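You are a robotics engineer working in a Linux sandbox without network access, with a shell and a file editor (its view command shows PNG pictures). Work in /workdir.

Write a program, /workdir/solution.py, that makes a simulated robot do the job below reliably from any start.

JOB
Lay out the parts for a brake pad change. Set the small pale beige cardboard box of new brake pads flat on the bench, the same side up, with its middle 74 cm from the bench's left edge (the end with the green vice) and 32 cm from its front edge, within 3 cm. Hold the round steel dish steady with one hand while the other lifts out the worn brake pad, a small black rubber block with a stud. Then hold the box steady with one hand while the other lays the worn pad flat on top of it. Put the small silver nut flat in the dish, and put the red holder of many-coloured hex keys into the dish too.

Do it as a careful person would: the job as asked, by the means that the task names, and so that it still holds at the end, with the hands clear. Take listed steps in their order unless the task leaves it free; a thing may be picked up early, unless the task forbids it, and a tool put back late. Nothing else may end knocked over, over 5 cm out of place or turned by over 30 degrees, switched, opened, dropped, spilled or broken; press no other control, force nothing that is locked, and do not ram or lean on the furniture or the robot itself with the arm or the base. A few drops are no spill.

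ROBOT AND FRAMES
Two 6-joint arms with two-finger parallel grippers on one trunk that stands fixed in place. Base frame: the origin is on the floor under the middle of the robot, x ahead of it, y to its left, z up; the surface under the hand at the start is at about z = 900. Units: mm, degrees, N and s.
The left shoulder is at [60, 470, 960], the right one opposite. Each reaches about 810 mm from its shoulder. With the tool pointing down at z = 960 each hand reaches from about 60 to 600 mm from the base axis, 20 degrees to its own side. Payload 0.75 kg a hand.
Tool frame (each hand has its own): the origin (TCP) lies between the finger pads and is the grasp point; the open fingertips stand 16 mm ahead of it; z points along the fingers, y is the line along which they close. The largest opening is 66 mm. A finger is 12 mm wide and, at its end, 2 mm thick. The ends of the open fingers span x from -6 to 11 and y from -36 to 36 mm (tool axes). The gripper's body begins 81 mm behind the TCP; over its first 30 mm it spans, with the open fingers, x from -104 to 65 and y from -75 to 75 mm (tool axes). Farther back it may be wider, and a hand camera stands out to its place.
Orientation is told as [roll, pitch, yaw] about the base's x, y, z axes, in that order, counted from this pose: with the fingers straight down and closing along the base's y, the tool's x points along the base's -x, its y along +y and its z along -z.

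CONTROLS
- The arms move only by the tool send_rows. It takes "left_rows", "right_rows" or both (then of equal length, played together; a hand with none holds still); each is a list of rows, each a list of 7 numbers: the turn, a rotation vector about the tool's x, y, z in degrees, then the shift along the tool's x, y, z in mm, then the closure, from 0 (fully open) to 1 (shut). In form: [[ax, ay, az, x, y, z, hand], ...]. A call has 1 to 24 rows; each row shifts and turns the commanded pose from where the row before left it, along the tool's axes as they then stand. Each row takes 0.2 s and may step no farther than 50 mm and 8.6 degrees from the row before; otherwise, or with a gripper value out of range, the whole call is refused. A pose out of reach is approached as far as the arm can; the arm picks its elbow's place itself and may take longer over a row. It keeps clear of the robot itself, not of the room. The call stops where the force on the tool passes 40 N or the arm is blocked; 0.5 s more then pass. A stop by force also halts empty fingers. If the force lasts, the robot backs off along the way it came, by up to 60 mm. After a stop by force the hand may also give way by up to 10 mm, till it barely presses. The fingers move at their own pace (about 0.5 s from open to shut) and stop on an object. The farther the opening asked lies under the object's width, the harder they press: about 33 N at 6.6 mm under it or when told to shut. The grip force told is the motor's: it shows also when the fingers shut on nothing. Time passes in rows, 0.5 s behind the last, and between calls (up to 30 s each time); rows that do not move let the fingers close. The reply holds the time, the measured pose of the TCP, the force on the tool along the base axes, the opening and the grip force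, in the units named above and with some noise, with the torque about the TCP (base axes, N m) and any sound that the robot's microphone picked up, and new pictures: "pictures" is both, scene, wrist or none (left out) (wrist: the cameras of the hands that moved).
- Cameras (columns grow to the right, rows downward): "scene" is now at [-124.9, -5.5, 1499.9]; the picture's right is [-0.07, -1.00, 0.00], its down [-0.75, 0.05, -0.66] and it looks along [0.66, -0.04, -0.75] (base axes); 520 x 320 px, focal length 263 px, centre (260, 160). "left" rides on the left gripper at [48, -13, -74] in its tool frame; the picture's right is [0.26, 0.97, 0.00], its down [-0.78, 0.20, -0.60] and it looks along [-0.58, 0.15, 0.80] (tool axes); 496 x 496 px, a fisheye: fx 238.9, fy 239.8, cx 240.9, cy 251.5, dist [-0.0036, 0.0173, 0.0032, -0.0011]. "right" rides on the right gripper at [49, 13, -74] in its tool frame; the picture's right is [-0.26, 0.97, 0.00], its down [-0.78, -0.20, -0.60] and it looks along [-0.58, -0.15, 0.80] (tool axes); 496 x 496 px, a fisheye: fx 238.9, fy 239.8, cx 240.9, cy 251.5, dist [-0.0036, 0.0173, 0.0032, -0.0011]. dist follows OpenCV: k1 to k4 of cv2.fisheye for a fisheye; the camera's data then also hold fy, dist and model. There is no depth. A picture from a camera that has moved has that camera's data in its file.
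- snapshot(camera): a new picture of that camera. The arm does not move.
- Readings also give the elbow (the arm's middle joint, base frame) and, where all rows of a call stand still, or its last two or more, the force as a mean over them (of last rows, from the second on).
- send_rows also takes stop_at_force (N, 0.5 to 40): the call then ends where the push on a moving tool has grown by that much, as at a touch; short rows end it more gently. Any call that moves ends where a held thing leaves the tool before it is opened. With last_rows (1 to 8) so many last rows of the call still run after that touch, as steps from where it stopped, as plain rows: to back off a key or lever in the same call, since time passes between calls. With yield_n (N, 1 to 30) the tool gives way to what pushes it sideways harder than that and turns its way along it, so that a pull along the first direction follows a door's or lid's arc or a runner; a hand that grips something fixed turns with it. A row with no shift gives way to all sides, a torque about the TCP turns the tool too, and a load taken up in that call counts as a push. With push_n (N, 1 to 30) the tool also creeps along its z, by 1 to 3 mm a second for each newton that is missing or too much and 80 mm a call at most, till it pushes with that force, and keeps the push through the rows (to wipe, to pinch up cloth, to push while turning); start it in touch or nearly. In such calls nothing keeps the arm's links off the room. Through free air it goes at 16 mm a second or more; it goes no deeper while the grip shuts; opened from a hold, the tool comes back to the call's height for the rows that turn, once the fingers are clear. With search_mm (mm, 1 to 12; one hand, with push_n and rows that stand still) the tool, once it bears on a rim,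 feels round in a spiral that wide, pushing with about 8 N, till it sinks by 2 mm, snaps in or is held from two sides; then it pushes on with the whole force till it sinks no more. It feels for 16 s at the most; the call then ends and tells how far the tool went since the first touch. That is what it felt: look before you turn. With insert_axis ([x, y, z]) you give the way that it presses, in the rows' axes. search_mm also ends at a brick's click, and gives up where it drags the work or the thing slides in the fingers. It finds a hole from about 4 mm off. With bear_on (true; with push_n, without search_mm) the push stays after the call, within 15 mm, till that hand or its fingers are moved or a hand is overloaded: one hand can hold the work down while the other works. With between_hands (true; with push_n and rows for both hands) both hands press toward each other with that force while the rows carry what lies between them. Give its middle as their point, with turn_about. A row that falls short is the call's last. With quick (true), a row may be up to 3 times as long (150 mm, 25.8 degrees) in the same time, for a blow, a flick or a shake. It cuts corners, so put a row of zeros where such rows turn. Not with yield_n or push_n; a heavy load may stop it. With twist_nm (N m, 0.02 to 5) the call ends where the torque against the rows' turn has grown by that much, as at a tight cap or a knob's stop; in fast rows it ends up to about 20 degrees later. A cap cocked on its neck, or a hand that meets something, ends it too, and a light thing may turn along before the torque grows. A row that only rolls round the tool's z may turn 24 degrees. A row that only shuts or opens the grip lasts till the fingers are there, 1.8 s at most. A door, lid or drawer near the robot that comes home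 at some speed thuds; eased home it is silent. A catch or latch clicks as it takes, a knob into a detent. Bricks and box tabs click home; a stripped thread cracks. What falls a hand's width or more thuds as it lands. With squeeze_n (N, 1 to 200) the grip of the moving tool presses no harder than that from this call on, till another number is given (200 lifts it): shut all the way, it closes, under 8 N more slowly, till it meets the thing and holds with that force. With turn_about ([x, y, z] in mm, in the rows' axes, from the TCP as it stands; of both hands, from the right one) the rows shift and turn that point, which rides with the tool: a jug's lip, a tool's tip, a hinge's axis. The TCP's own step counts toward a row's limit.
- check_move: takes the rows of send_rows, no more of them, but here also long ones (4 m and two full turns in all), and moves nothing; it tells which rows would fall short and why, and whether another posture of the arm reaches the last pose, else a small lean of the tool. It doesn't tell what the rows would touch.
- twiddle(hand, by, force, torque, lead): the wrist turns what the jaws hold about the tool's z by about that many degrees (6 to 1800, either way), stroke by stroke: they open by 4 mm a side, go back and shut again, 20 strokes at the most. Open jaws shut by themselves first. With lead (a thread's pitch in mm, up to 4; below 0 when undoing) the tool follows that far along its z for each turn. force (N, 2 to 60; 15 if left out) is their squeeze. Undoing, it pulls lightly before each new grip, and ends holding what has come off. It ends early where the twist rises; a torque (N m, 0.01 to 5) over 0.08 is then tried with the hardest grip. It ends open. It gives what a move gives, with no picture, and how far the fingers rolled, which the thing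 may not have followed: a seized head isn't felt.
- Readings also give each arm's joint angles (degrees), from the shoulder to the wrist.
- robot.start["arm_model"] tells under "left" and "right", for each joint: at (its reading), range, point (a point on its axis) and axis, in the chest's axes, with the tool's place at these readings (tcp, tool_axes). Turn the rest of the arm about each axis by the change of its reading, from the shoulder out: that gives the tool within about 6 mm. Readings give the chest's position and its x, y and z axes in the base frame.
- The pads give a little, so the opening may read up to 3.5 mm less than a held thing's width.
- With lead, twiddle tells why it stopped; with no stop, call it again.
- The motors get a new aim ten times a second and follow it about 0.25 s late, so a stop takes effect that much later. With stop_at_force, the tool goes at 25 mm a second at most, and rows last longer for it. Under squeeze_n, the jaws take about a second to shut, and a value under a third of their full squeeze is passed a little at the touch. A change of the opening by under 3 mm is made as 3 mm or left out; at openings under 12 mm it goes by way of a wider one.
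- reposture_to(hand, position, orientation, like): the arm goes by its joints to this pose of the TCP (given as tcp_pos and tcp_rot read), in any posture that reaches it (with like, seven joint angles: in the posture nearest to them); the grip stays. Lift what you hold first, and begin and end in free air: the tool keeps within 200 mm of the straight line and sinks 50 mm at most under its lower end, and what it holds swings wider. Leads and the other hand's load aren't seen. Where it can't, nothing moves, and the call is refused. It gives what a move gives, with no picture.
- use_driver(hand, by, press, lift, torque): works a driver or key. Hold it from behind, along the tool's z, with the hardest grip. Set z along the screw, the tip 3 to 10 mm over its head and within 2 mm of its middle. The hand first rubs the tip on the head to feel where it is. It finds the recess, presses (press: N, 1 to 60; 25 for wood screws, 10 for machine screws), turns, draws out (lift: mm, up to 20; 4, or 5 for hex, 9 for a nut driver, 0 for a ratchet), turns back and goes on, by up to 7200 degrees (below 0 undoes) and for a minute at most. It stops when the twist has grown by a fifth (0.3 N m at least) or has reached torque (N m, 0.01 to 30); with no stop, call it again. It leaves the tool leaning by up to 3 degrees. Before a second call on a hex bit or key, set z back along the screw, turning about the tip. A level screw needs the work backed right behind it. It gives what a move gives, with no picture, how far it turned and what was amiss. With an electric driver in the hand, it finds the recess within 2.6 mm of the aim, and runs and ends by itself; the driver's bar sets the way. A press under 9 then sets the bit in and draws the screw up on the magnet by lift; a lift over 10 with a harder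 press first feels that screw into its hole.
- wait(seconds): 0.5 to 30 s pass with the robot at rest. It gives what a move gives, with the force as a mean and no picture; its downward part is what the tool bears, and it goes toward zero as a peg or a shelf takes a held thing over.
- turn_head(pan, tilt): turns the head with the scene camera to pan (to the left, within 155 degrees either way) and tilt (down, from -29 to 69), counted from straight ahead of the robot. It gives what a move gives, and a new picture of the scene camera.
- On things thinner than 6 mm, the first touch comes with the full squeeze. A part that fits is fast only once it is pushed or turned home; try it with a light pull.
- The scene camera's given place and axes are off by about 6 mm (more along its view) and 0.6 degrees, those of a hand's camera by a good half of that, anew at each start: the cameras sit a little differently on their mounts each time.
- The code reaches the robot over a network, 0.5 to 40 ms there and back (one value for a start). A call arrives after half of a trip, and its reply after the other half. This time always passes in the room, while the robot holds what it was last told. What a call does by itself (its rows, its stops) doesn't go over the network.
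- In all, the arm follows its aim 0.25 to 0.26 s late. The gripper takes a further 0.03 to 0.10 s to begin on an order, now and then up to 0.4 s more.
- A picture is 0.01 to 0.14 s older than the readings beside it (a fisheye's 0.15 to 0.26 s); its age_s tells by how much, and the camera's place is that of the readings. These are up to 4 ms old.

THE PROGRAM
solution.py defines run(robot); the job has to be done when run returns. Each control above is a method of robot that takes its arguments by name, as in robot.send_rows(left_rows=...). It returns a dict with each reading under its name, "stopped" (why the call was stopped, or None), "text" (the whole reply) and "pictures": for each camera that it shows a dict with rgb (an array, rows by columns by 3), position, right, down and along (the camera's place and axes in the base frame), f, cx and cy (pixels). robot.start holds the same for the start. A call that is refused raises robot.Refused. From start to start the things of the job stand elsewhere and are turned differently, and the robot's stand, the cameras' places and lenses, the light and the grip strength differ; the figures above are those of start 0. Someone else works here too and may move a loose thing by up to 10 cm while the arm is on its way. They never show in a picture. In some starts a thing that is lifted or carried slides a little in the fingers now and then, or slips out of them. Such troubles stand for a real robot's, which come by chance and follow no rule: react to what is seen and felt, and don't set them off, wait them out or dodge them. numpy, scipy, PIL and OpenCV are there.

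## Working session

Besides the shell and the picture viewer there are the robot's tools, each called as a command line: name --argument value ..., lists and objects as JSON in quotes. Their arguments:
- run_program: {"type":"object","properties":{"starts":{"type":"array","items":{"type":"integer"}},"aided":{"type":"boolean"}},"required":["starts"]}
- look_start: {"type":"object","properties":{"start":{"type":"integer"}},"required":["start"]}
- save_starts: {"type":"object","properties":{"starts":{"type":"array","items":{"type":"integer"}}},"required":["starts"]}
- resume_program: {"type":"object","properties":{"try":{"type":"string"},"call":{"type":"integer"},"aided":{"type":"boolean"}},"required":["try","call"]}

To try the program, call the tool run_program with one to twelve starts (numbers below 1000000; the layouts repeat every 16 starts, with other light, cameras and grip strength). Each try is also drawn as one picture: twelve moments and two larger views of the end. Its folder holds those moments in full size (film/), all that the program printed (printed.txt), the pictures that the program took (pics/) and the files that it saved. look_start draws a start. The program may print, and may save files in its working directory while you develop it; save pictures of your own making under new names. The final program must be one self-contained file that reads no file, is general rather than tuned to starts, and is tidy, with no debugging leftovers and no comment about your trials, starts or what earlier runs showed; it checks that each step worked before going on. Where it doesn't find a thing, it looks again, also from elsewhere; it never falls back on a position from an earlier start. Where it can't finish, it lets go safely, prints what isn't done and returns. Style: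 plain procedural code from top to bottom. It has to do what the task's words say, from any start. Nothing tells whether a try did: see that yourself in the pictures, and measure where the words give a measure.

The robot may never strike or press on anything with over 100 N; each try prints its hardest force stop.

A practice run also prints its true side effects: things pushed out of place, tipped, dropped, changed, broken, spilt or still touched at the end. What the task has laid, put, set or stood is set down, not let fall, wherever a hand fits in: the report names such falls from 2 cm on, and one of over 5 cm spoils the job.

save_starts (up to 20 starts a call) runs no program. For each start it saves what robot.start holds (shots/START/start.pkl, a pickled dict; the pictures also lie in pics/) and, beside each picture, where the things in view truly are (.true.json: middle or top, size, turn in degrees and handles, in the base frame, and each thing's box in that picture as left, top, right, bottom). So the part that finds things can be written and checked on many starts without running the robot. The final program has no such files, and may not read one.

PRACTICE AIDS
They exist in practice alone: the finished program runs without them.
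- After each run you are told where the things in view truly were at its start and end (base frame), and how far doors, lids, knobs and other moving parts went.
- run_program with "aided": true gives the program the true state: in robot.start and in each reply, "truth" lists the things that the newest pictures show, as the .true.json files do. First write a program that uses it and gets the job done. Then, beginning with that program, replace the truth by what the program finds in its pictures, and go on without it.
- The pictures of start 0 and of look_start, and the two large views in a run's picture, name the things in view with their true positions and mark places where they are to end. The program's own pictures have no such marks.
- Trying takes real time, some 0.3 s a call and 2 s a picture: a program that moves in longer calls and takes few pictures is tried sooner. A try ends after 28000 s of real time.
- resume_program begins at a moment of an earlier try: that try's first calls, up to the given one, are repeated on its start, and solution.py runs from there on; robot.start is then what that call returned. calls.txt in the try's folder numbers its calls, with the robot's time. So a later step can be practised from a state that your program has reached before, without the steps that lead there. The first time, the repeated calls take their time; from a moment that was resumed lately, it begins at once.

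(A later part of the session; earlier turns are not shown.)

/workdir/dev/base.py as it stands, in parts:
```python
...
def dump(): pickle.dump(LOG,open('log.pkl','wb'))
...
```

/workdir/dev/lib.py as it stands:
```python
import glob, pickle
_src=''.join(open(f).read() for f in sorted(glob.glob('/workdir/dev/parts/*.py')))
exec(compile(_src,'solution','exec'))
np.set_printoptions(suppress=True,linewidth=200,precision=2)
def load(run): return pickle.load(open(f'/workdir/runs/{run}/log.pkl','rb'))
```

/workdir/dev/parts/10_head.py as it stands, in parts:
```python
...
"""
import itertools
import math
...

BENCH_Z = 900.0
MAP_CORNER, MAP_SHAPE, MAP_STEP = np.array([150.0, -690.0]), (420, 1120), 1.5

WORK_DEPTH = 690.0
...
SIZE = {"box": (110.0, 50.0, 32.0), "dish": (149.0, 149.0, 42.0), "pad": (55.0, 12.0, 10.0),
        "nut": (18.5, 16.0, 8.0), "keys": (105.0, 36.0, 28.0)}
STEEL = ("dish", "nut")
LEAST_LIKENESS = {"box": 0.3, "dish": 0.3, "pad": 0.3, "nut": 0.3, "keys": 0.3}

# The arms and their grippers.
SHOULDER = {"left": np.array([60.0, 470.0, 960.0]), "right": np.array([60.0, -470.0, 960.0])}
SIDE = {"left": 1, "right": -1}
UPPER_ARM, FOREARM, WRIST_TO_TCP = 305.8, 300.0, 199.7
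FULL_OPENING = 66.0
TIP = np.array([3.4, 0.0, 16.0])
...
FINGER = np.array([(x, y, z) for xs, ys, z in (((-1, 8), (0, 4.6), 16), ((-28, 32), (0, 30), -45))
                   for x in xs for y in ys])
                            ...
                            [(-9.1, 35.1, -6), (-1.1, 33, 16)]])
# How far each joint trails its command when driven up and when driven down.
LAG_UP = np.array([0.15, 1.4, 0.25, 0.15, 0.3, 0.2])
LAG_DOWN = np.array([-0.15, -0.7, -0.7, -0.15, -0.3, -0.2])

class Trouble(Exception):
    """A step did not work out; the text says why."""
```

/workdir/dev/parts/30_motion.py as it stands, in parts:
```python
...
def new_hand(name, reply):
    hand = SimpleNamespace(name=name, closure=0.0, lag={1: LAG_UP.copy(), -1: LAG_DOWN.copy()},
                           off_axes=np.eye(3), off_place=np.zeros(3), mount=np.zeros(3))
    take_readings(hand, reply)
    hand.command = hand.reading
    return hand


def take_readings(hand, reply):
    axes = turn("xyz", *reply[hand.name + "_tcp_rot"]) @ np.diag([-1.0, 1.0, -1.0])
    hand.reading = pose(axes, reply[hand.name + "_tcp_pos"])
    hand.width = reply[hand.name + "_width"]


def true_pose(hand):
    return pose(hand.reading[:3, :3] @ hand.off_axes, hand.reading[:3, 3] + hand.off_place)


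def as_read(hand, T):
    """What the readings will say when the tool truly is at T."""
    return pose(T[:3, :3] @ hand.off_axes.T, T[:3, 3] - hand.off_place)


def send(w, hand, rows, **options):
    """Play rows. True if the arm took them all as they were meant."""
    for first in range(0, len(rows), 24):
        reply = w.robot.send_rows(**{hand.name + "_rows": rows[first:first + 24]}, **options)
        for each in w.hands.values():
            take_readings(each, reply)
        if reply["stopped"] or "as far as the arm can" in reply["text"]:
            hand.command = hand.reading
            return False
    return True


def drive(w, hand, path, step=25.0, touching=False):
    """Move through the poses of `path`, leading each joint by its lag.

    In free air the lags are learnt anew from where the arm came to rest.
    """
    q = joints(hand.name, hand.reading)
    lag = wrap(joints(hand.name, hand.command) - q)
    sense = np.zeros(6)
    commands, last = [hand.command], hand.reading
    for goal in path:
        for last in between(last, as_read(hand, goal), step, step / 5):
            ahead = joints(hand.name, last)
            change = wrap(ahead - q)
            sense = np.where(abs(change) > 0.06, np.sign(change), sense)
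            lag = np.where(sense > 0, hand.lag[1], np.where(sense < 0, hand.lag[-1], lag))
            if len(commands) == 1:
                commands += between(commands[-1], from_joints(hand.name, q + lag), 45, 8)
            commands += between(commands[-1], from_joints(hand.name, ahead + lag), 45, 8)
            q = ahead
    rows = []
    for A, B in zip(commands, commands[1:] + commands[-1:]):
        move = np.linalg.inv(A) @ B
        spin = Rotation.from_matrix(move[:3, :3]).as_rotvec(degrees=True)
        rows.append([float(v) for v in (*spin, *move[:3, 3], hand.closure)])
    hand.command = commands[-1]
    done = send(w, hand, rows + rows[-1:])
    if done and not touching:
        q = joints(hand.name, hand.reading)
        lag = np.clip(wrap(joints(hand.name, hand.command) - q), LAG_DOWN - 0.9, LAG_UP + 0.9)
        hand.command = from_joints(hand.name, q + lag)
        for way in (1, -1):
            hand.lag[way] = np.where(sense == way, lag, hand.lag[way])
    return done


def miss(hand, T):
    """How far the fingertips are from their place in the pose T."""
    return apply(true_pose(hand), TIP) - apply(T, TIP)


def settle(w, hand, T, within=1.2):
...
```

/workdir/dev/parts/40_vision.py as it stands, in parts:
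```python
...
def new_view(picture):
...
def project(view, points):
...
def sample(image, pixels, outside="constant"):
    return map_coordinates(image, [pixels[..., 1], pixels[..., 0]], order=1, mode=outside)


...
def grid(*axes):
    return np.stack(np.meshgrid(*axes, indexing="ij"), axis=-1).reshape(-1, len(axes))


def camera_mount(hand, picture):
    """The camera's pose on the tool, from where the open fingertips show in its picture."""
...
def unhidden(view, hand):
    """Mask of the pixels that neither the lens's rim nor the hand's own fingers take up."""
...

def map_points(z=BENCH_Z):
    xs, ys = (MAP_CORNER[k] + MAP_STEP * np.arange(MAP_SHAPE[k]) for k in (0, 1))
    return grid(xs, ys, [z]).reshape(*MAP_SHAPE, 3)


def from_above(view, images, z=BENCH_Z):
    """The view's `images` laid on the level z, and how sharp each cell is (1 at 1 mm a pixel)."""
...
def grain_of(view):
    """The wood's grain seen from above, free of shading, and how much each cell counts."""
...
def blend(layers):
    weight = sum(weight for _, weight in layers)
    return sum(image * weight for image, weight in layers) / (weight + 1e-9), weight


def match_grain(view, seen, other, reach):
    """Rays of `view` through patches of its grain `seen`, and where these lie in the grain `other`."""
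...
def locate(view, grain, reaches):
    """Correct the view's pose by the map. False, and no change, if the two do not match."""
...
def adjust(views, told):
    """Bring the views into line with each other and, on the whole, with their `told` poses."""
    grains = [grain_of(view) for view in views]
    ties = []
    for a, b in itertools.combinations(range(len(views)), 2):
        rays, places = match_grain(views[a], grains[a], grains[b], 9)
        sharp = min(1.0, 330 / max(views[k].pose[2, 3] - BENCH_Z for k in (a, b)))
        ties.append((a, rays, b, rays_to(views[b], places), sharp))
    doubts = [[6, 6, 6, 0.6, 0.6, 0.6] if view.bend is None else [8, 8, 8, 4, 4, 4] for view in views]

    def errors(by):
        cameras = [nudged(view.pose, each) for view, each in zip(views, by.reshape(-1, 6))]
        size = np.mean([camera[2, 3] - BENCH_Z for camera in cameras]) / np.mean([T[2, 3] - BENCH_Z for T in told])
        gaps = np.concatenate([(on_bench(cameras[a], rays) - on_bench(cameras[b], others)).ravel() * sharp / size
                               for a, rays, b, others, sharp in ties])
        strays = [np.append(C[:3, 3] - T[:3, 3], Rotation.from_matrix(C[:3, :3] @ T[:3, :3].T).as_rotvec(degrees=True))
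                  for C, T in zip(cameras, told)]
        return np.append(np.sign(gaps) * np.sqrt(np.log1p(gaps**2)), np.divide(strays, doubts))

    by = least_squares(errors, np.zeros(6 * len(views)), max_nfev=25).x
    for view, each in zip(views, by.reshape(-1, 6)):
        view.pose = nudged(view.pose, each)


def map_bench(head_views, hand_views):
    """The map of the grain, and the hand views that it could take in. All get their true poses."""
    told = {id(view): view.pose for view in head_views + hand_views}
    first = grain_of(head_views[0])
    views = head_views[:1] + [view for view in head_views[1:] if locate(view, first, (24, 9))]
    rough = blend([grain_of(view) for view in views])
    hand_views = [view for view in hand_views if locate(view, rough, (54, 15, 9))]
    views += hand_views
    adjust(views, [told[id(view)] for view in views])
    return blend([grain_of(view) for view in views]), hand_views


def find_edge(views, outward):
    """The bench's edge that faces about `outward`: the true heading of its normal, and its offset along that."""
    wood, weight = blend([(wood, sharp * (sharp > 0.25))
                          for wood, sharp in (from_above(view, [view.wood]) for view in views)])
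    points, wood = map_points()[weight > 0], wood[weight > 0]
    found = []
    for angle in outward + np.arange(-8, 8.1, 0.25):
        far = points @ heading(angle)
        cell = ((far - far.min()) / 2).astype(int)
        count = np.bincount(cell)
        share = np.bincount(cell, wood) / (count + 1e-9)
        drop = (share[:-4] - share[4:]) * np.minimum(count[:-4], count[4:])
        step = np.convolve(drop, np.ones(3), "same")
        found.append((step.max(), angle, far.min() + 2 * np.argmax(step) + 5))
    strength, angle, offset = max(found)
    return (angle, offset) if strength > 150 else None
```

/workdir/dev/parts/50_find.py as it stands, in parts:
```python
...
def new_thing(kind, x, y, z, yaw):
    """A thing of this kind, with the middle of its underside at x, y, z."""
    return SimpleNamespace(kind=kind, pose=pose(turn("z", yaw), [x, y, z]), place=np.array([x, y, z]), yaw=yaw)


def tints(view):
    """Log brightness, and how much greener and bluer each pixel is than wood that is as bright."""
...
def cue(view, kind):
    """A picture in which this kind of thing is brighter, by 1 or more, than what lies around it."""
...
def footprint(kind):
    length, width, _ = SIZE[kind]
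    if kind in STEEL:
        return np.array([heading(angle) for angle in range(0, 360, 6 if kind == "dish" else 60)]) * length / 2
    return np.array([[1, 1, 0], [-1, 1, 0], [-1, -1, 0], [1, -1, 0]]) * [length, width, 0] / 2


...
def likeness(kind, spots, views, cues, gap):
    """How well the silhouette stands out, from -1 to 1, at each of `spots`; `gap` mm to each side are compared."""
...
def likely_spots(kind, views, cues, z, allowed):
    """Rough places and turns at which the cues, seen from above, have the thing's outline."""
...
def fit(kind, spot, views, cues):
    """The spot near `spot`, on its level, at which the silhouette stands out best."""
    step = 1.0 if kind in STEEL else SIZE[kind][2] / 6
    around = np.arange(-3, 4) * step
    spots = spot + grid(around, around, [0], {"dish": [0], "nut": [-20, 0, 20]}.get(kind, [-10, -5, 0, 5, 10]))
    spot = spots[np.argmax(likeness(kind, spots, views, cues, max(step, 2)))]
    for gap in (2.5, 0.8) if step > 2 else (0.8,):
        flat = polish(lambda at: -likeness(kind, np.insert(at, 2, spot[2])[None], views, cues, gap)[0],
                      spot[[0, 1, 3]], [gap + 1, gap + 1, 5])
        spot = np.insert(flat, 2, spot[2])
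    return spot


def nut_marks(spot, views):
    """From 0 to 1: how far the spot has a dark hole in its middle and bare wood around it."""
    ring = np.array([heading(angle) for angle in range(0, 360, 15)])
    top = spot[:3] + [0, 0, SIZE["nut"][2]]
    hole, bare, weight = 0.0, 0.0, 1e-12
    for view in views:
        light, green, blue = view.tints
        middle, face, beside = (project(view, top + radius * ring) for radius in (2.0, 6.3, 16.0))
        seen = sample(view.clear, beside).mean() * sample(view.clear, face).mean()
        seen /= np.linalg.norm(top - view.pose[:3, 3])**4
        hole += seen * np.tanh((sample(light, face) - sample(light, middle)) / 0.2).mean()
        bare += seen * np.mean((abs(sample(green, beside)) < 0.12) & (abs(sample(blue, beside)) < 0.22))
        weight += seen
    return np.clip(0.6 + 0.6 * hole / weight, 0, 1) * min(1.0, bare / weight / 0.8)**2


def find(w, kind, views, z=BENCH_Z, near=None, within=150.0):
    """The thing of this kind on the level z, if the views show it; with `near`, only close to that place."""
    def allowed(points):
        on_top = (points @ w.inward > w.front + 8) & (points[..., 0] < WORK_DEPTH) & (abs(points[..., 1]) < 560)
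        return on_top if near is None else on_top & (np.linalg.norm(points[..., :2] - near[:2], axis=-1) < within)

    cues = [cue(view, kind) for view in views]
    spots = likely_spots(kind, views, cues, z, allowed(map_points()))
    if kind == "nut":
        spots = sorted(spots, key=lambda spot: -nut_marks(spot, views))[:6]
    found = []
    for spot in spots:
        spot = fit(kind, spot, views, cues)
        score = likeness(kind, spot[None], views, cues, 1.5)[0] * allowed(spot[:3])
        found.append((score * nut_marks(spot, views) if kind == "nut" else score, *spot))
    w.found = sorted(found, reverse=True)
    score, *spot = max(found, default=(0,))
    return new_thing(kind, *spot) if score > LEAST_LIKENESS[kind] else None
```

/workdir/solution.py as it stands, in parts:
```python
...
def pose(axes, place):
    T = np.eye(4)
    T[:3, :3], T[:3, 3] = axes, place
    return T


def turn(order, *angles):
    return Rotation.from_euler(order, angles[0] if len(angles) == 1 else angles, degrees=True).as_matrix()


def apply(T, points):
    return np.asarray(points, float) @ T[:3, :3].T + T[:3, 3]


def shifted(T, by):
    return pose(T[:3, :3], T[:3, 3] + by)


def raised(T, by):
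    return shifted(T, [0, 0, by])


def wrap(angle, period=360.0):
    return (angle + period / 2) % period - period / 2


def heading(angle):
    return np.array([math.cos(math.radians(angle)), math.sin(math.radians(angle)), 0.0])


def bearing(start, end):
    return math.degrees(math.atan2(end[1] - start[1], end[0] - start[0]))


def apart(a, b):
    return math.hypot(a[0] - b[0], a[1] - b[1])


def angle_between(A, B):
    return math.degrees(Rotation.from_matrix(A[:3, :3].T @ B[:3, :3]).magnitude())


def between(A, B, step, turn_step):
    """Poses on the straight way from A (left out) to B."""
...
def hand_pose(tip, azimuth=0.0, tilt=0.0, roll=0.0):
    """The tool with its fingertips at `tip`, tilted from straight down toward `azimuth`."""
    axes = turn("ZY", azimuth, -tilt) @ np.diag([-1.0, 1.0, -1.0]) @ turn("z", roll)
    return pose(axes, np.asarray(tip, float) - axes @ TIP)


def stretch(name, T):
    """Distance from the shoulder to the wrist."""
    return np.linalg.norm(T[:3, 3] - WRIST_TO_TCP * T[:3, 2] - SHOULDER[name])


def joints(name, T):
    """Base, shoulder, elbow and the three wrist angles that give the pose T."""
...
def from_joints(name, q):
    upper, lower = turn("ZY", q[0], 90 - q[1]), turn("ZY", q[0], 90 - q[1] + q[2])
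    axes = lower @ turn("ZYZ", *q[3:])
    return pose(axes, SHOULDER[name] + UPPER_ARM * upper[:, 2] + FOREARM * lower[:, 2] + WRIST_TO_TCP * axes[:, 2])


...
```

View /tmp/a.png

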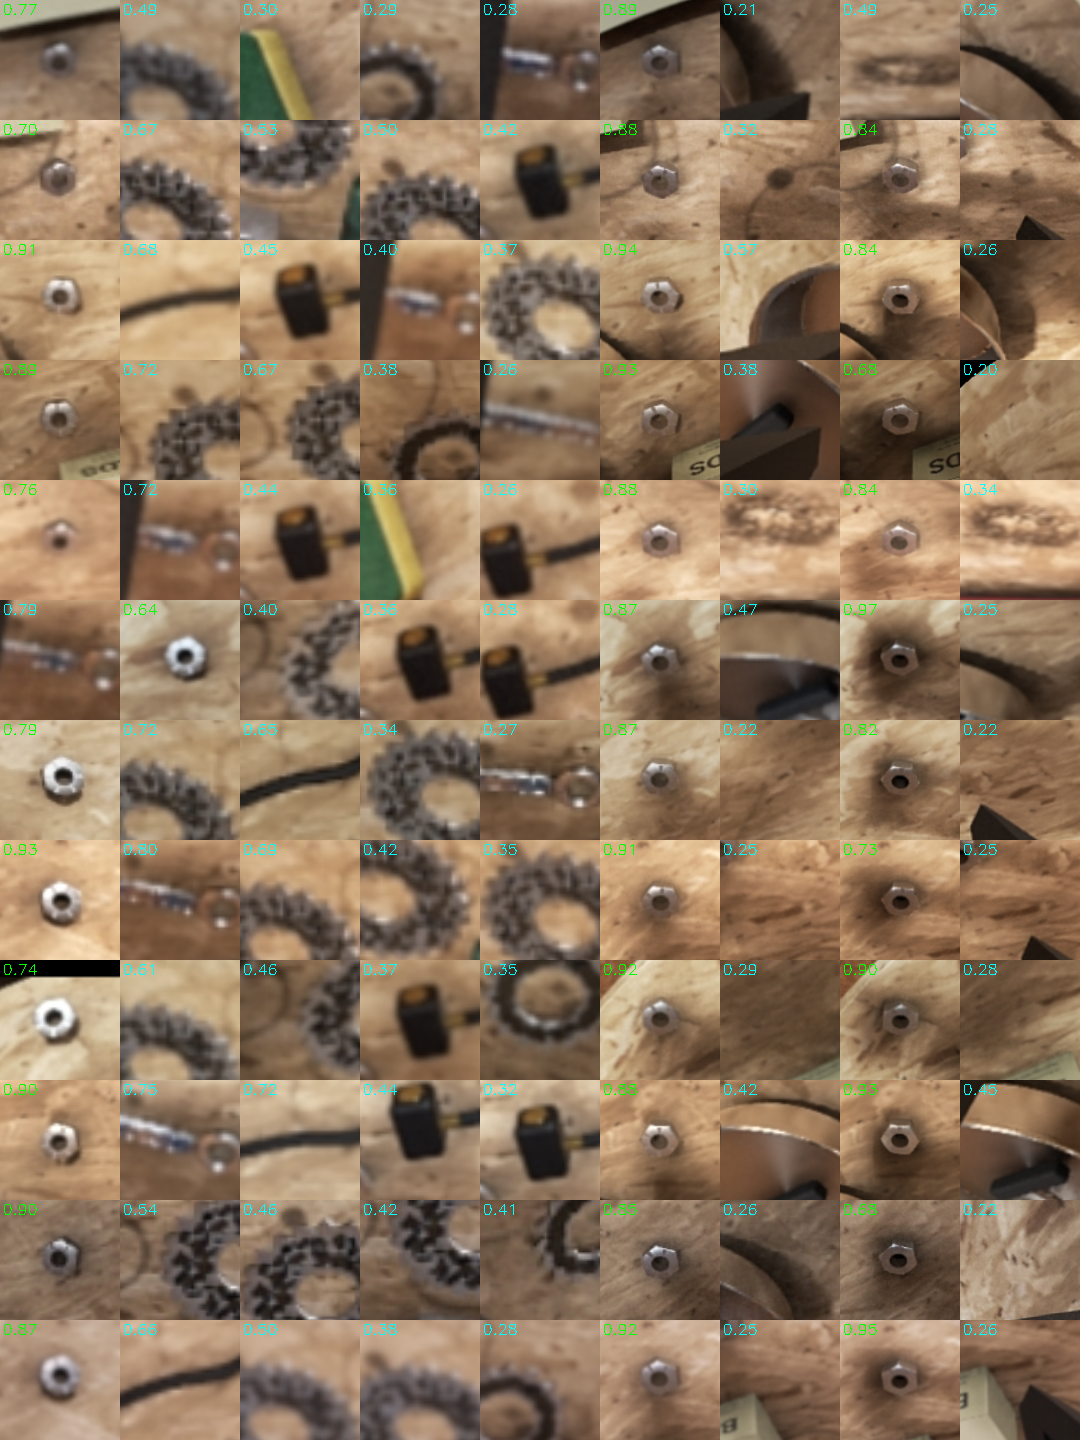

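```bash
cd /workdir/dev; python3 - <<'EOF'
p='parts/50_find.py'
s=open(p).read()
a=s.index('def nut_marks')
s=s[:a]+'''def nut_marks(spot, views):
    """From 0 to 1: how far the spot has a dark hole and wood around it, and is not part of something long."""
    ring = np.array([heading(angle) for angle in range(0, 360, 15)])
    top = spot[:3] + [0, 0, SIZE["nut"][2]]
    marks, weights = [], []
    for view in views:
        light, green, blue = view.tints
        middle, face, beside = (project(view, top + radius * ring) for radius in (2.0, 6.3, 15.0))
        hole = np.tanh((sample(light, face) - sample(light, middle)) / 0.2).mean()
        bare = np.mean((abs(sample(green, beside)) < 0.12) & (abs(sample(blue, beside)) < 0.22))
        grey = sample(blue, beside) / max(sample(blue, face).mean(), 0.05)
        through = max(np.minimum(grey, np.roll(grey, steps)).max() for steps in (10, 11, 12))
        marks.append(np.clip([0.6 + 0.6 * hole, (bare / 0.7)**2, (0.75 - through) / 0.35], 0, 1).prod())
        seen = sample(view.clear, beside).mean() * sample(view.clear, face).mean()
        weights.append(seen / np.linalg.norm(top - view.pose[:3, 3])**4 + 1e-20)
    return np.average(marks, weights=weights)


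def rated(kind, spot, views, cues):
    """The best spot near `spot`, with its score in front."""
    spot = fit(kind, spot, views, cues)
    score = likeness(kind, spot[None], views, cues, 1.5)[0]
    return (score * nut_marks(spot, views) if kind == "nut" else score, *spot)


def ground(w, place):
    """The level on which a small thing at this place would lie."""
    dish, box = w.things.get("dish"), w.things.get("box")
    if dish and apart(place, dish.place) < DISH_FLOOR_RADIUS:
        return BENCH_Z + DISH_FLOOR
    if box and distance_to(box, np.array([place[0], place[1], BENCH_Z + 1])) < 0:
        return BENCH_Z + SIZE["box"][2]
    return BENCH_Z


def find(w, kind, views, near=None, within=160.0):
    """The thing of this kind, if the views show it; with `near`, only close to that place."""
    def allowed(points):
        on_top = (points @ w.inward > w.front + 8) & (points[..., 0] < WORK_DEPTH) & (abs(points[..., 1]) < 560)
        return on_top if near is None else on_top & (np.linalg.norm(points[..., :2] - near[:2], axis=-1) < within)

    cues = [cue(view, kind) for view in views]
    found = []
    for rise in LEVELS[kind]:
        spots = likely_spots(kind, views, cues, BENCH_Z + rise, allowed(map_points()))
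        if kind in ("pad", "nut", "keys"):
            spots = [spot for spot in spots if ground(w, spot) == spot[2]]
        if kind == "nut":
            spots = sorted(spots, key=lambda spot: -nut_marks(spot, views))[:6]
        found += [rated(kind, spot, views, cues) for spot in spots]
    w.found = sorted(found, reverse=True)
    score, *spot = max((each for each in found if allowed(np.array(each[1:4]))), default=(0,))
    return new_thing(kind, *spot) if score > LEAST_LIKENESS[kind] else None


def recognise(thing, view):
    """The thing as the view shows it, if it is within a few millimetres of where it is thought to be."""
    score, *spot = rated(thing.kind, np.append(thing.place, thing.yaw), [view], [cue(view, thing.kind)])
    return new_thing(thing.kind, *spot) if score > SURE_LIKENESS[thing.kind] else None


def without_things(view, things):
    """Keep the things out of what counts as the bench's grain in this view."""
    wood = view.wood.astype(np.uint8)
    for thing in things:
        corners = footprint(thing.kind) * 1.1
        corners = np.concatenate([corners * part + np.roll(corners, 1, axis=0) * (1 - part) + [0, 0, rise]
                                  for part in (0.25, 0.5, 0.75, 1) for rise in (0, SIZE[thing.kind][2])])
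        cv2.fillConvexPoly(wood, cv2.convexHull(np.int32(project(view, apply(thing.pose, corners)))), 0)
    view.wood = wood > 0
'''
s=s.replace('''range(0, 360, 6 if kind == "dish" else 60)''','''range(0, 360, 6 if kind == "dish" else 20)''')
s=s.replace('''{"dish": [0], "nut": [-20, 0, 20]}.get(kind, [-10, -5, 0, 5, 10]))''','''[0] if kind in STEEL else [-10, -5, 0, 5, 10])''')
s=s.replace('''        spot = np.insert(flat, 2, spot[2])
    return spot''','''        spot = np.insert(flat, 2, spot[2])
    return spot * [1, 1, 1, kind not in STEEL]''')
open(p,'w').write(s)

p='parts/10_head.py'
s=open(p).read()
s=s.replace('"nut": (18.5, 16.0, 8.0)','"nut": (17.0, 17.0, 8.0)')
s=s.replace('''LEAST_LIKENESS = {"box": 0.3, "dish": 0.3, "pad": 0.3, "nut": 0.3, "keys": 0.3}
''','''DISH_FLOOR, DISH_FLOOR_RADIUS = 14.0, 60.0
# The levels above the bench on which each may lie, and how well its silhouette has to stand out.
LEVELS = {"box": [0], "dish": [0], "pad": [14, 0, 32], "nut": [0], "keys": [0, 14]}
LEAST_LIKENESS = {"box": 0.55, "dish": 0.45, "pad": 0.55, "nut": 0.5, "keys": 0.42}
SURE_LIKENESS = {"box": 0.7, "dish": 0.55, "pad": 0.62, "nut": 0.55, "keys": 0.62}

# How each is taken: the fingertips' height above its underside, the opening, the squeeze (N),
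# the tilts of the hand and the distances from its middle that will do.
GRIP = {"box": (11.0, 66.0, 20, range(15, 50, 5), (0, 10, 20)),
        "pad": (0.5, 30.0, 200, range(20, 46, 3), (17,)),
        "nut": (0.3, 36.0, 200, range(0, 45, 10), (0,)),
        "keys": (9.0, 58.0, 200, range(0, 40, 5), (0, 8))}
''')
s=s.replace('''# How far each joint''','''# The x, y and z ranges of the gripper's carriage, rail, body, two cameras and wrist.
GRIPPER_BLOCKS = [((-22, 22), (-45, 45), (-72, -50)), ((-25, 25), (-76, 76), (-97, -72)),
                  ((-60, 25), (-24, 24), (-135, -97)), ((40, 65), (-23, 23), (-95, -70)),
                  ((-112, -60), (-22, 22), (-135, -98)), ((-33, 33), (-33, 33), (-230, -135))]
LONGEST_STRETCH = 596.0
# How far each joint''')
open(p,'w').write(s)
EOF
cat > parts/60_plan.py <<'EOF'


# ---------------------------------------------------------------- choosing how to take hold

def lattice(*ranges, spacing=14):
    return grid(*[np.linspace(low, high, math.ceil((high - low) / spacing) + 1) for low, high in ranges])


def gripper_points(opening):
    finger = np.concatenate([FINGER[:4] + part * (FINGER[4:] - FINGER[:4]) for part in np.linspace(0, 1, 10)])
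    finger = finger + [0, opening / 2, 0]
    return np.concatenate([finger, finger * [1, -1, 1], *[lattice(*block) for block in GRIPPER_BLOCKS]])


def thing_points(kind):
    length, width, height = SIZE[kind]
    return lattice((-length / 2, length / 2), (-width / 2, width / 2), (0, height), spacing=8)


def distance_to(thing, points):
    """How far the points are from the thing; of the dish, only the wall counts."""
    local = apply(np.linalg.inv(thing.pose), points)
    size = np.array(SIZE[thing.kind])
    if thing.kind == "dish":
        foot, wall = np.array([DISH_FLOOR_RADIUS + 1, DISH_FLOOR]), np.array([12.5, 27.0])
        off = np.stack([np.hypot(local[..., 0], local[..., 1]), local[..., 2]], axis=-1) - foot
        return np.linalg.norm(off - np.clip(off @ wall / (wall @ wall), -0.5, 1)[..., None] * wall, axis=-1) - 1.5
    beyond = abs(local - [0, 0, size[2] / 2]) - size / 2
    return np.linalg.norm(np.maximum(beyond, 0), axis=-1) + np.minimum(beyond.max(axis=-1), 0)


def clearance(w, points, ignored):
    gaps = [distance_to(thing, points).min(axis=-1) for kind, thing in w.things.items() if kind not in ignored]
    return np.min(gaps, axis=0)


def crowding(gap, wanted):
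    return max(0.0, wanted - gap)**2 / wanted + 50 * (gap < 0.15 * wanted)


def awkwardness(w, hand, T, points, ignored):
    """What speaks against this pose: a long reach, a joint near its limit, something close to the gripper."""
    far = stretch(hand.name, T)
    if far > LONGEST_STRETCH:
        return math.inf
    _, _, _, roll, bend, twist = joints(hand.name, T)
    if not (25 < bend < 120 and abs(roll) < 100 and abs(twist) < 155):
        return math.inf
    body, points = points[:, 2] < -20, apply(T, points)
    cost = max(0.0, far - 560)**2 / 100 + (abs(twist) / 90)**2 + crowding(clearance(w, points, ignored), 14)
    cost += crowding(points[body, 2].min() - BENCH_Z, 18)
    return cost + crowding(WORK_DEPTH + 30 - points[:, 0].max(), 30)


def grip_pose(kind, place, azimuth, tilt, offset):
    """The tool around a thing that lies along `azimuth`, `offset` short of its middle."""
    height = GRIP[kind][0] + 4.5 * math.sin(math.radians(tilt))
    return hand_pose(place - offset * heading(azimuth) + [0, 0, height], azimuth, tilt)


def targets(w, kind):
    """Where the thing may be set down: its place, the way it lies there, and what speaks against that."""
    box, dish = w.things["box"], w.things["dish"]
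    floor = dish.place + [0, 0, DISH_FLOOR]
    if kind == "box":
        return [(w.goal, azimuth, abs(wrap(azimuth - 90, 180)) / 10) for azimuth in range(0, 360, 5)]
    if kind == "pad":
        right = heading(wrap(box.yaw + 90, 180) - 90)
        return [(box.place + shift * right + [0, 0, SIZE["box"][2]], azimuth,
                 abs(wrap(azimuth - box.yaw, 180)) / 15 + abs(shift - 15) / 5)
                for shift in (15, 20, 25) for azimuth in range(0, 180, 5)]
    if kind == "nut":
        across = bearing(SHOULDER["right"], floor) + 90
        return [(floor + 41 * heading(side), azimuth, abs(wrap(side - across, 180)) / 15)
                for side in range(0, 360, 30) for azimuth in range(0, 360, 20)]
    body = thing_points(kind)
    gaps = {azimuth: distance_to(w.things["nut"], apply(pose(turn("z", azimuth), floor), body)).min()
            for azimuth in range(0, 360, 5)}
    return [(floor, azimuth, crowding(gap, 14)) for azimuth, gap in gaps.items()]


def plan_set_down(w, hand, kind, tilt, offset, places):
    """The cheapest cost, tool pose and place for setting down a thing that is held so."""
    points = gripper_points(min(SIZE[kind][1] + RELEASE_GAP, FULL_OPENING))
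    ignored = [kind, "box"] if kind == "pad" else [kind]
    best = (math.inf, None, None)
    for lean in (0, 4, 8, 12) if kind == "pad" else (0,):
        for place, azimuth, cost in sorted(places, key=lambda each: each[2]):
            if cost + lean < best[0]:
                T = grip_pose(kind, place, azimuth, tilt + lean, offset)
                cost += lean + awkwardness(w, hand, T, points, ignored)
                best = min(best, (cost, T, place), key=lambda each: each[0])
    return best


def plan_grip(w, kind):
    """The best way to take the thing, with a view to setting it down."""
    thing, (_, opening, squeeze, tilts, offsets) = w.things[kind], GRIP[kind]
    azimuths = range(0, 360, 15) if kind == "nut" else (thing.yaw, thing.yaw + 180)
    points, places = gripper_points(opening), targets(w, kind)
    ignored = [kind, "box"] if thing.place[2] > BENCH_Z + DISH_FLOOR else [kind]
    plans = []
    for name, tilt, offset in itertools.product(["right"] if kind == "pad" else SIDE, tilts, offsets):
        hand = w.hands[name]
        poses = [grip_pose(kind, thing.place, azimuth, tilt, offset) for azimuth in azimuths]
        costs = [awkwardness(w, hand, T, points, ignored) for T in poses]
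        cost = min(costs) + offset / 6 + abs(tilt - 20) / 15
        if cost < min([plan.cost for plan in plans], default=math.inf):
            cost += plan_set_down(w, hand, kind, tilt, offset, places)[0]
            plans.append(SimpleNamespace(
                cost=cost, hand=hand, kind=kind, opening=opening, squeeze=squeeze, tilt=tilt, offset=offset,
                grip=np.linalg.inv(thing.pose) @ poses[int(np.argmin(costs))]))
    return cheapest(plans, kind)


def plan_hold(w, kind, work):
    """The best way for the left hand to steady the dish or the box while the right one is at the pose `work`."""
    thing, hand = w.things[kind], w.hands["left"]
    if kind == "dish":
        opening, squeeze = 34.0, 8
        poses = [hand_pose(thing.place + 69 * heading(side) + [0, 0, 31], side + 180, 25, roll)
                 for side in range(60, 220, 10) for roll in (90, -90)]
    else:
        opening, squeeze = FULL_OPENING, 12
        along = wrap(thing.yaw + 90, 180) - 90
        poses = [grip_pose(kind, thing.place, along, tilt, 40) for tilt in range(25, 50, 4)]
    points = gripper_points(opening)
    other = cKDTree(np.concatenate([apply(raised(work, lift), gripper_points(30)) for lift in (0, 25, 50)]))
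    plans = [SimpleNamespace(
        cost=awkwardness(w, hand, T, points, [kind, "pad"]) + crowding(other.query(apply(T, points))[0].min(), 60),
        hand=hand, kind=kind, opening=opening, squeeze=squeeze, grip=np.linalg.inv(thing.pose) @ T) for T in poses]
    return cheapest(plans, kind)


def cheapest(plans, kind):
    best = min(plans, key=lambda plan: plan.cost, default=None)
    if best is None or best.cost > 150:
        raise Trouble(f"no hand can get at the {kind}")
    return best


# ---------------------------------------------------------------- ways across the bench

def within_reach(hand, T):
    """The pose, drawn toward the shoulder if it is too far."""
    wrist = T[:3, 3] - WRIST_TO_TCP * T[:3, 2] - SHOULDER[hand.name]
    most = math.sqrt((LONGEST_STRETCH + 1)**2 - wrist[2]**2)
    return shifted(T, wrist * [1, 1, 0] * min(0.0, most / math.hypot(*wrist[:2]) - 1))


def way_across(hand, A, B, bulge=0.0):
    """Poses from A to B that turn the hand the way its wrist allows; `bulge` bends the way sideways."""
    def twist(T):
        ahead = bearing(SHOULDER[hand.name], T[:3, 3])
        return ahead + wrap(bearing([0, 0], T[:2, 1]) - 90 - ahead)

    spin = twist(B) - twist(A)
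    lean = Rotation.from_matrix(A[:3, :3].T @ turn("z", -spin) @ B[:3, :3]).as_rotvec()
    start, end = apply(A, TIP), apply(B, TIP)
    aside = bulge * heading(bearing(start, end) + 90)
    count = math.ceil(max((np.linalg.norm(end - start) + abs(bulge)) / 12, abs(spin) / 5, 1))
    way = []
    for part in np.linspace(0, 1, count + 1):
        axes = turn("z", spin * part) @ A[:3, :3] @ Rotation.from_rotvec(lean * part).as_matrix()
        way.append(pose(axes, start + (end - start) * part + aside * math.sin(math.pi * part) - axes @ TIP))
    return way


def low_way(w, hand, goal):
    """A way for what the hand holds to just above `goal`: as low as the things on the bench allow."""
    kind, start = hand.load.kind, true_pose(hand)
    load = apply(np.linalg.inv(hand.load.grip), thing_points(kind))
    points = np.concatenate([gripper_points(hand.width), load])
    choices = []
    for bulge in (0, 50, -50, 100, -100):
        way = way_across(hand, start, goal, bulge)
        heights = []
        for T in way:
            cloud = apply(T, load)
            under = cloud[:, 2].min()
            levels = np.arange(ground(w, cloud.mean(axis=0)) + CARRY_HEIGHT, BENCH_Z + 90, 4)
            clouds = apply(T, points) + (levels - under)[:, None, None] * [0, 0, 1]
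            clear = np.append(clearance(w, clouds, [kind])[:-1] > 11, True)
            heights.append(T[2, 3] + levels[np.argmax(clear)] - under)
        heights = [max(heights[max(0, k - 2):k + 3]) for k in range(len(way))]
        way = [raised(T, height - T[2, 3]) for T, height in zip(way, heights)]
        off_bench = any(apply(T, TIP) @ w.inward < min(w.front + 50, apply(start, TIP) @ w.inward - 1) for T in way)
        too_far = any(stretch(hand.name, T) > LONGEST_STRETCH for T in way)
        cost = np.mean(heights) + abs(bulge) / 25 + (1000 if bulge and (off_bench or too_far) else 0)
        choices.append((cost, [within_reach(hand, T) for T in way]))
    return min(choices, key=lambda each: each[0])[1]
EOF
cat > parts/70_steps.py <<'EOF'


# ---------------------------------------------------------------- looking

def hand_picture(w, hand):
    take_all_readings(w, w.robot.wait(seconds=0.5))
    view = new_view(w.robot.snapshot(camera=hand.name)["pictures"][hand.name])
    view.pose = true_pose(hand) @ hand.mount
    view.clear = unhidden(view, hand)
    view.tints = tints(view)
    return view


def learn_offset(hand, reading, view):
    tool = view.pose @ np.linalg.inv(hand.mount)
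    hand.off_axes, hand.off_place = reading[:3, :3].T @ tool[:3, :3], tool[:3, 3] - reading[:3, 3]
    hand.fixed_at = reading


def look(w, hand):
    """A picture of the hand's camera. It also sets right where the hand is thought to be."""
    view = hand_picture(w, hand)
    if hand.load:
        w.things[hand.load.kind] = held_thing(hand)
    without_things(view, w.things.values())
    fresh = (np.linalg.norm(hand.reading[:3, 3] - hand.fixed_at[:3, 3]) < 70
             and angle_between(hand.reading, hand.fixed_at) < 15)
    if locate(view, w.grain, (9,) if fresh else (36, 12, 6)):
        learn_offset(hand, hand.reading, view)
    return view


def survey(w):
    """Map the bench, measure its edges, and find the things."""
    for hand in w.hands.values():
        hand.mount = camera_mount(hand, w.robot.start["pictures"][hand.name])
    for hand in w.hands.values():
        park(w, hand, 550)
    head_views = [new_view(w.robot.turn_head(pan=pan, tilt=50)["pictures"]["scene"]) for pan in (-5, 25)]
    hand_views, last = [], {}
    for hand in w.hands.values():
        for tip, azimuth, tilt in SURVEY[hand.name]:
            travel(w, hand, hand_pose(tip, azimuth, tilt))
            hand_views.append(hand_picture(w, hand))
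            last[hand.name] = (hand.reading, hand_views[-1])
        park(w, hand)
    head_views, hand_views = map_bench(head_views, hand_views)
    for name, (reading, view) in last.items():
        learn_offset(w.hands[name], reading, view)

    outward, front = find_edge(hand_views, 180 + np.arange(-8, 8.1, 0.25))
    leftward, left = find_edge(hand_views, [outward - 90])
    w.inward, w.front = -heading(outward), -front
    w.goal = w.inward * (w.front + GOAL_FROM_FRONT) + heading(leftward) * (left - GOAL_FROM_LEFT) + [0, 0, BENCH_Z]

    for kind in ("dish", "box", "keys", "pad", "nut"):
        thing = find(w, kind, hand_views, w.things["dish"].place if kind == "pad" else None, 60)
        if thing:
            w.things[kind] = thing
        elif kind == "dish":
            w.things[kind] = search(w, kind, hand_views)
    for view in head_views + hand_views:
        without_things(view, w.things.values())
    w.grain = blend([grain_of(view) for view in head_views + hand_views])


def search(w, kind, views=()):
    """Look for the thing from one place after another, the nearest to where it last was first."""
    last = w.things.pop(kind, None)
    near = last.place if last else w.goal
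    free = [hand for hand in w.hands.values() if hand.closure == 0 or not (hand.load or hand.steadies)]
    posts = [(hand, hand_pose((x, SIDE[hand.name] * y, 1040), -SIDE[hand.name] * azimuth, tilt))
             for hand in free for x, y, azimuth, tilt in SEARCH_POSTS]
    for hand, T in sorted(posts, key=lambda post: apart(near, apply(post[1], [0, 0, 150]))):
        make_room(w, hand)
        set_opening(w, hand, FULL_OPENING)
        travel(w, hand, T)
        thing = find(w, kind, [look(w, hand)])
        if thing:
            return thing
    raise Trouble(f"the {kind} is nowhere to be seen")


def update(w, kind, view):
    """Note where the view shows the thing. False if it does not show it."""
    old = w.things[kind]
    new = recognise(old, view) or find(w, kind, [view], old.place)
    if new:
        w.things[kind] = new_thing(kind, *new.place, old.yaw + wrap(new.yaw - old.yaw, 180))
    return new is not None


# ---------------------------------------------------------------- handling

def travel(w, hand, T):
    """Take the empty hand to T, above all the things."""
    ends = [raised(end, max(0.0, TRAVEL_Z - apply(end, TIP)[2])) for end in (true_pose(hand), T)]
    way = [within_reach(hand, each) for each in way_across(hand, *ends)[::3] + [ends[1], T]]
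    for _ in range(3):
        if drive(w, hand, way, 40):
            return
        nearest = min(range(len(way)), key=lambda k: np.linalg.norm(miss(hand, way[k])))
        way = way[nearest:]
    raise Trouble(f"the {hand.name} arm is held up")


def park(w, hand, aside=430):
    travel(w, hand, hand_pose((300, SIDE[hand.name] * aside, 1090)))


def make_room(w, hand):
    """Park the other hand, unless it has something to hold."""
    for other in w.hands.values():
        if other is not hand and not (other.load or other.steadies) and abs(other.reading[1, 3]) < 400:
            park(w, other)


def held_thing(hand):
    T = true_pose(hand) @ np.linalg.inv(hand.load.grip)
    return new_thing(hand.load.kind, *T[:3, 3], bearing([0, 0], T[:2, 0]))


def close_in(w, plan):
    """Bring the open fingers around the thing, looking at each stage. False if it is not where it was."""
    hand, kind = plan.hand, plan.kind
    make_room(w, hand)
    planned = w.things[kind]
    T = planned.pose @ plan.grip
    over = planned.place[2] + SIZE[kind][2] - apply(T, TIP)[2]
    travel(w, hand, within_reach(hand, raised(T, over + 50)))
    set_opening(w, hand, plan.opening)
    for lift in (over + 14, 3, None):
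        seen = update(w, kind, look(w, hand))
        if not seen and lift is not None:
            rise(w, hand)
            if not update(w, kind, look(w, hand)):
                w.things[kind] = search(w, kind)
            return False
        thing = w.things[kind]
        if apart(thing.place, planned.place) > 12 or abs(thing.yaw - planned.yaw) > 8:
            rise(w, hand)
            return False
        T = thing.pose @ plan.grip
        if lift is not None:
            settle(w, hand, within_reach(hand, raised(T, lift)))
    if np.linalg.norm(miss(hand, T)[:2]) > 2.5:
        settle(w, hand, raised(T, 3))
    drive(w, hand, [raised(T, -2.5 if kind in ("pad", "nut") else 0)], 4, touching=True)
    return True


def rise(w, hand, by=55):
    top = min(by, TRAVEL_Z - apply(true_pose(hand), TIP)[2])
    if top > 0:
        drive(w, hand, [within_reach(hand, raised(true_pose(hand), lift)) for lift in (top / 4, top / 2, top)], 10)


def holds(hand, kind):
    """Whether the fingers are as far apart as the thing is wide."""
    return hand.width < 8 if kind == "dish" else -5 < hand.width - SIZE[kind][1] < 4


def let_go(w, hand, opening=None):
    set_opening(w, hand, opening or hand.width + RELEASE_GAP)
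    hand.load = hand.steadies = None
    rise(w, hand)


def take_hold(w, kind, work=None):
    """Grip the thing: to lift it or, with the other hand's pose `work` given, to steady it."""
    for _ in range(8):
        if kind not in w.things:
            w.things[kind] = search(w, kind)
        plan = plan_grip(w, kind) if work is None else plan_hold(w, kind, work)
        if close_in(w, plan):
            set_opening(w, plan.hand, 0, plan.squeeze)
            if holds(plan.hand, kind):
                return plan
            let_go(w, plan.hand, plan.opening)
    raise Trouble(f"the {kind} could not be gripped")


def carry(w, hand, T):
    """Carry the load to just above the pose T. False if it slips out on the way."""
    for _ in range(4):
        arrived = drive(w, hand, low_way(w, hand, T), 14)
        w.things[hand.load.kind] = held_thing(hand)
        if arrived and holds(hand, hand.load.kind):
            return True
        set_opening(w, hand, 0, hand.load.squeeze)
        if not holds(hand, hand.load.kind):
            return False
    raise Trouble(f"the {hand.name} arm is held up")


def set_down(w, hand):
    """Carry the load to its place and lower it till it stands. False if it slips out before that."""
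    plan, kind = hand.load, hand.load.kind
    _, T, place = plan_set_down(w, hand, kind, plan.tilt, plan.offset, targets(w, kind))
    if T is None:
        raise Trouble(f"the place for the {kind} is out of reach")
    if not carry(w, hand, T):
        return False
    view = look(w, hand)
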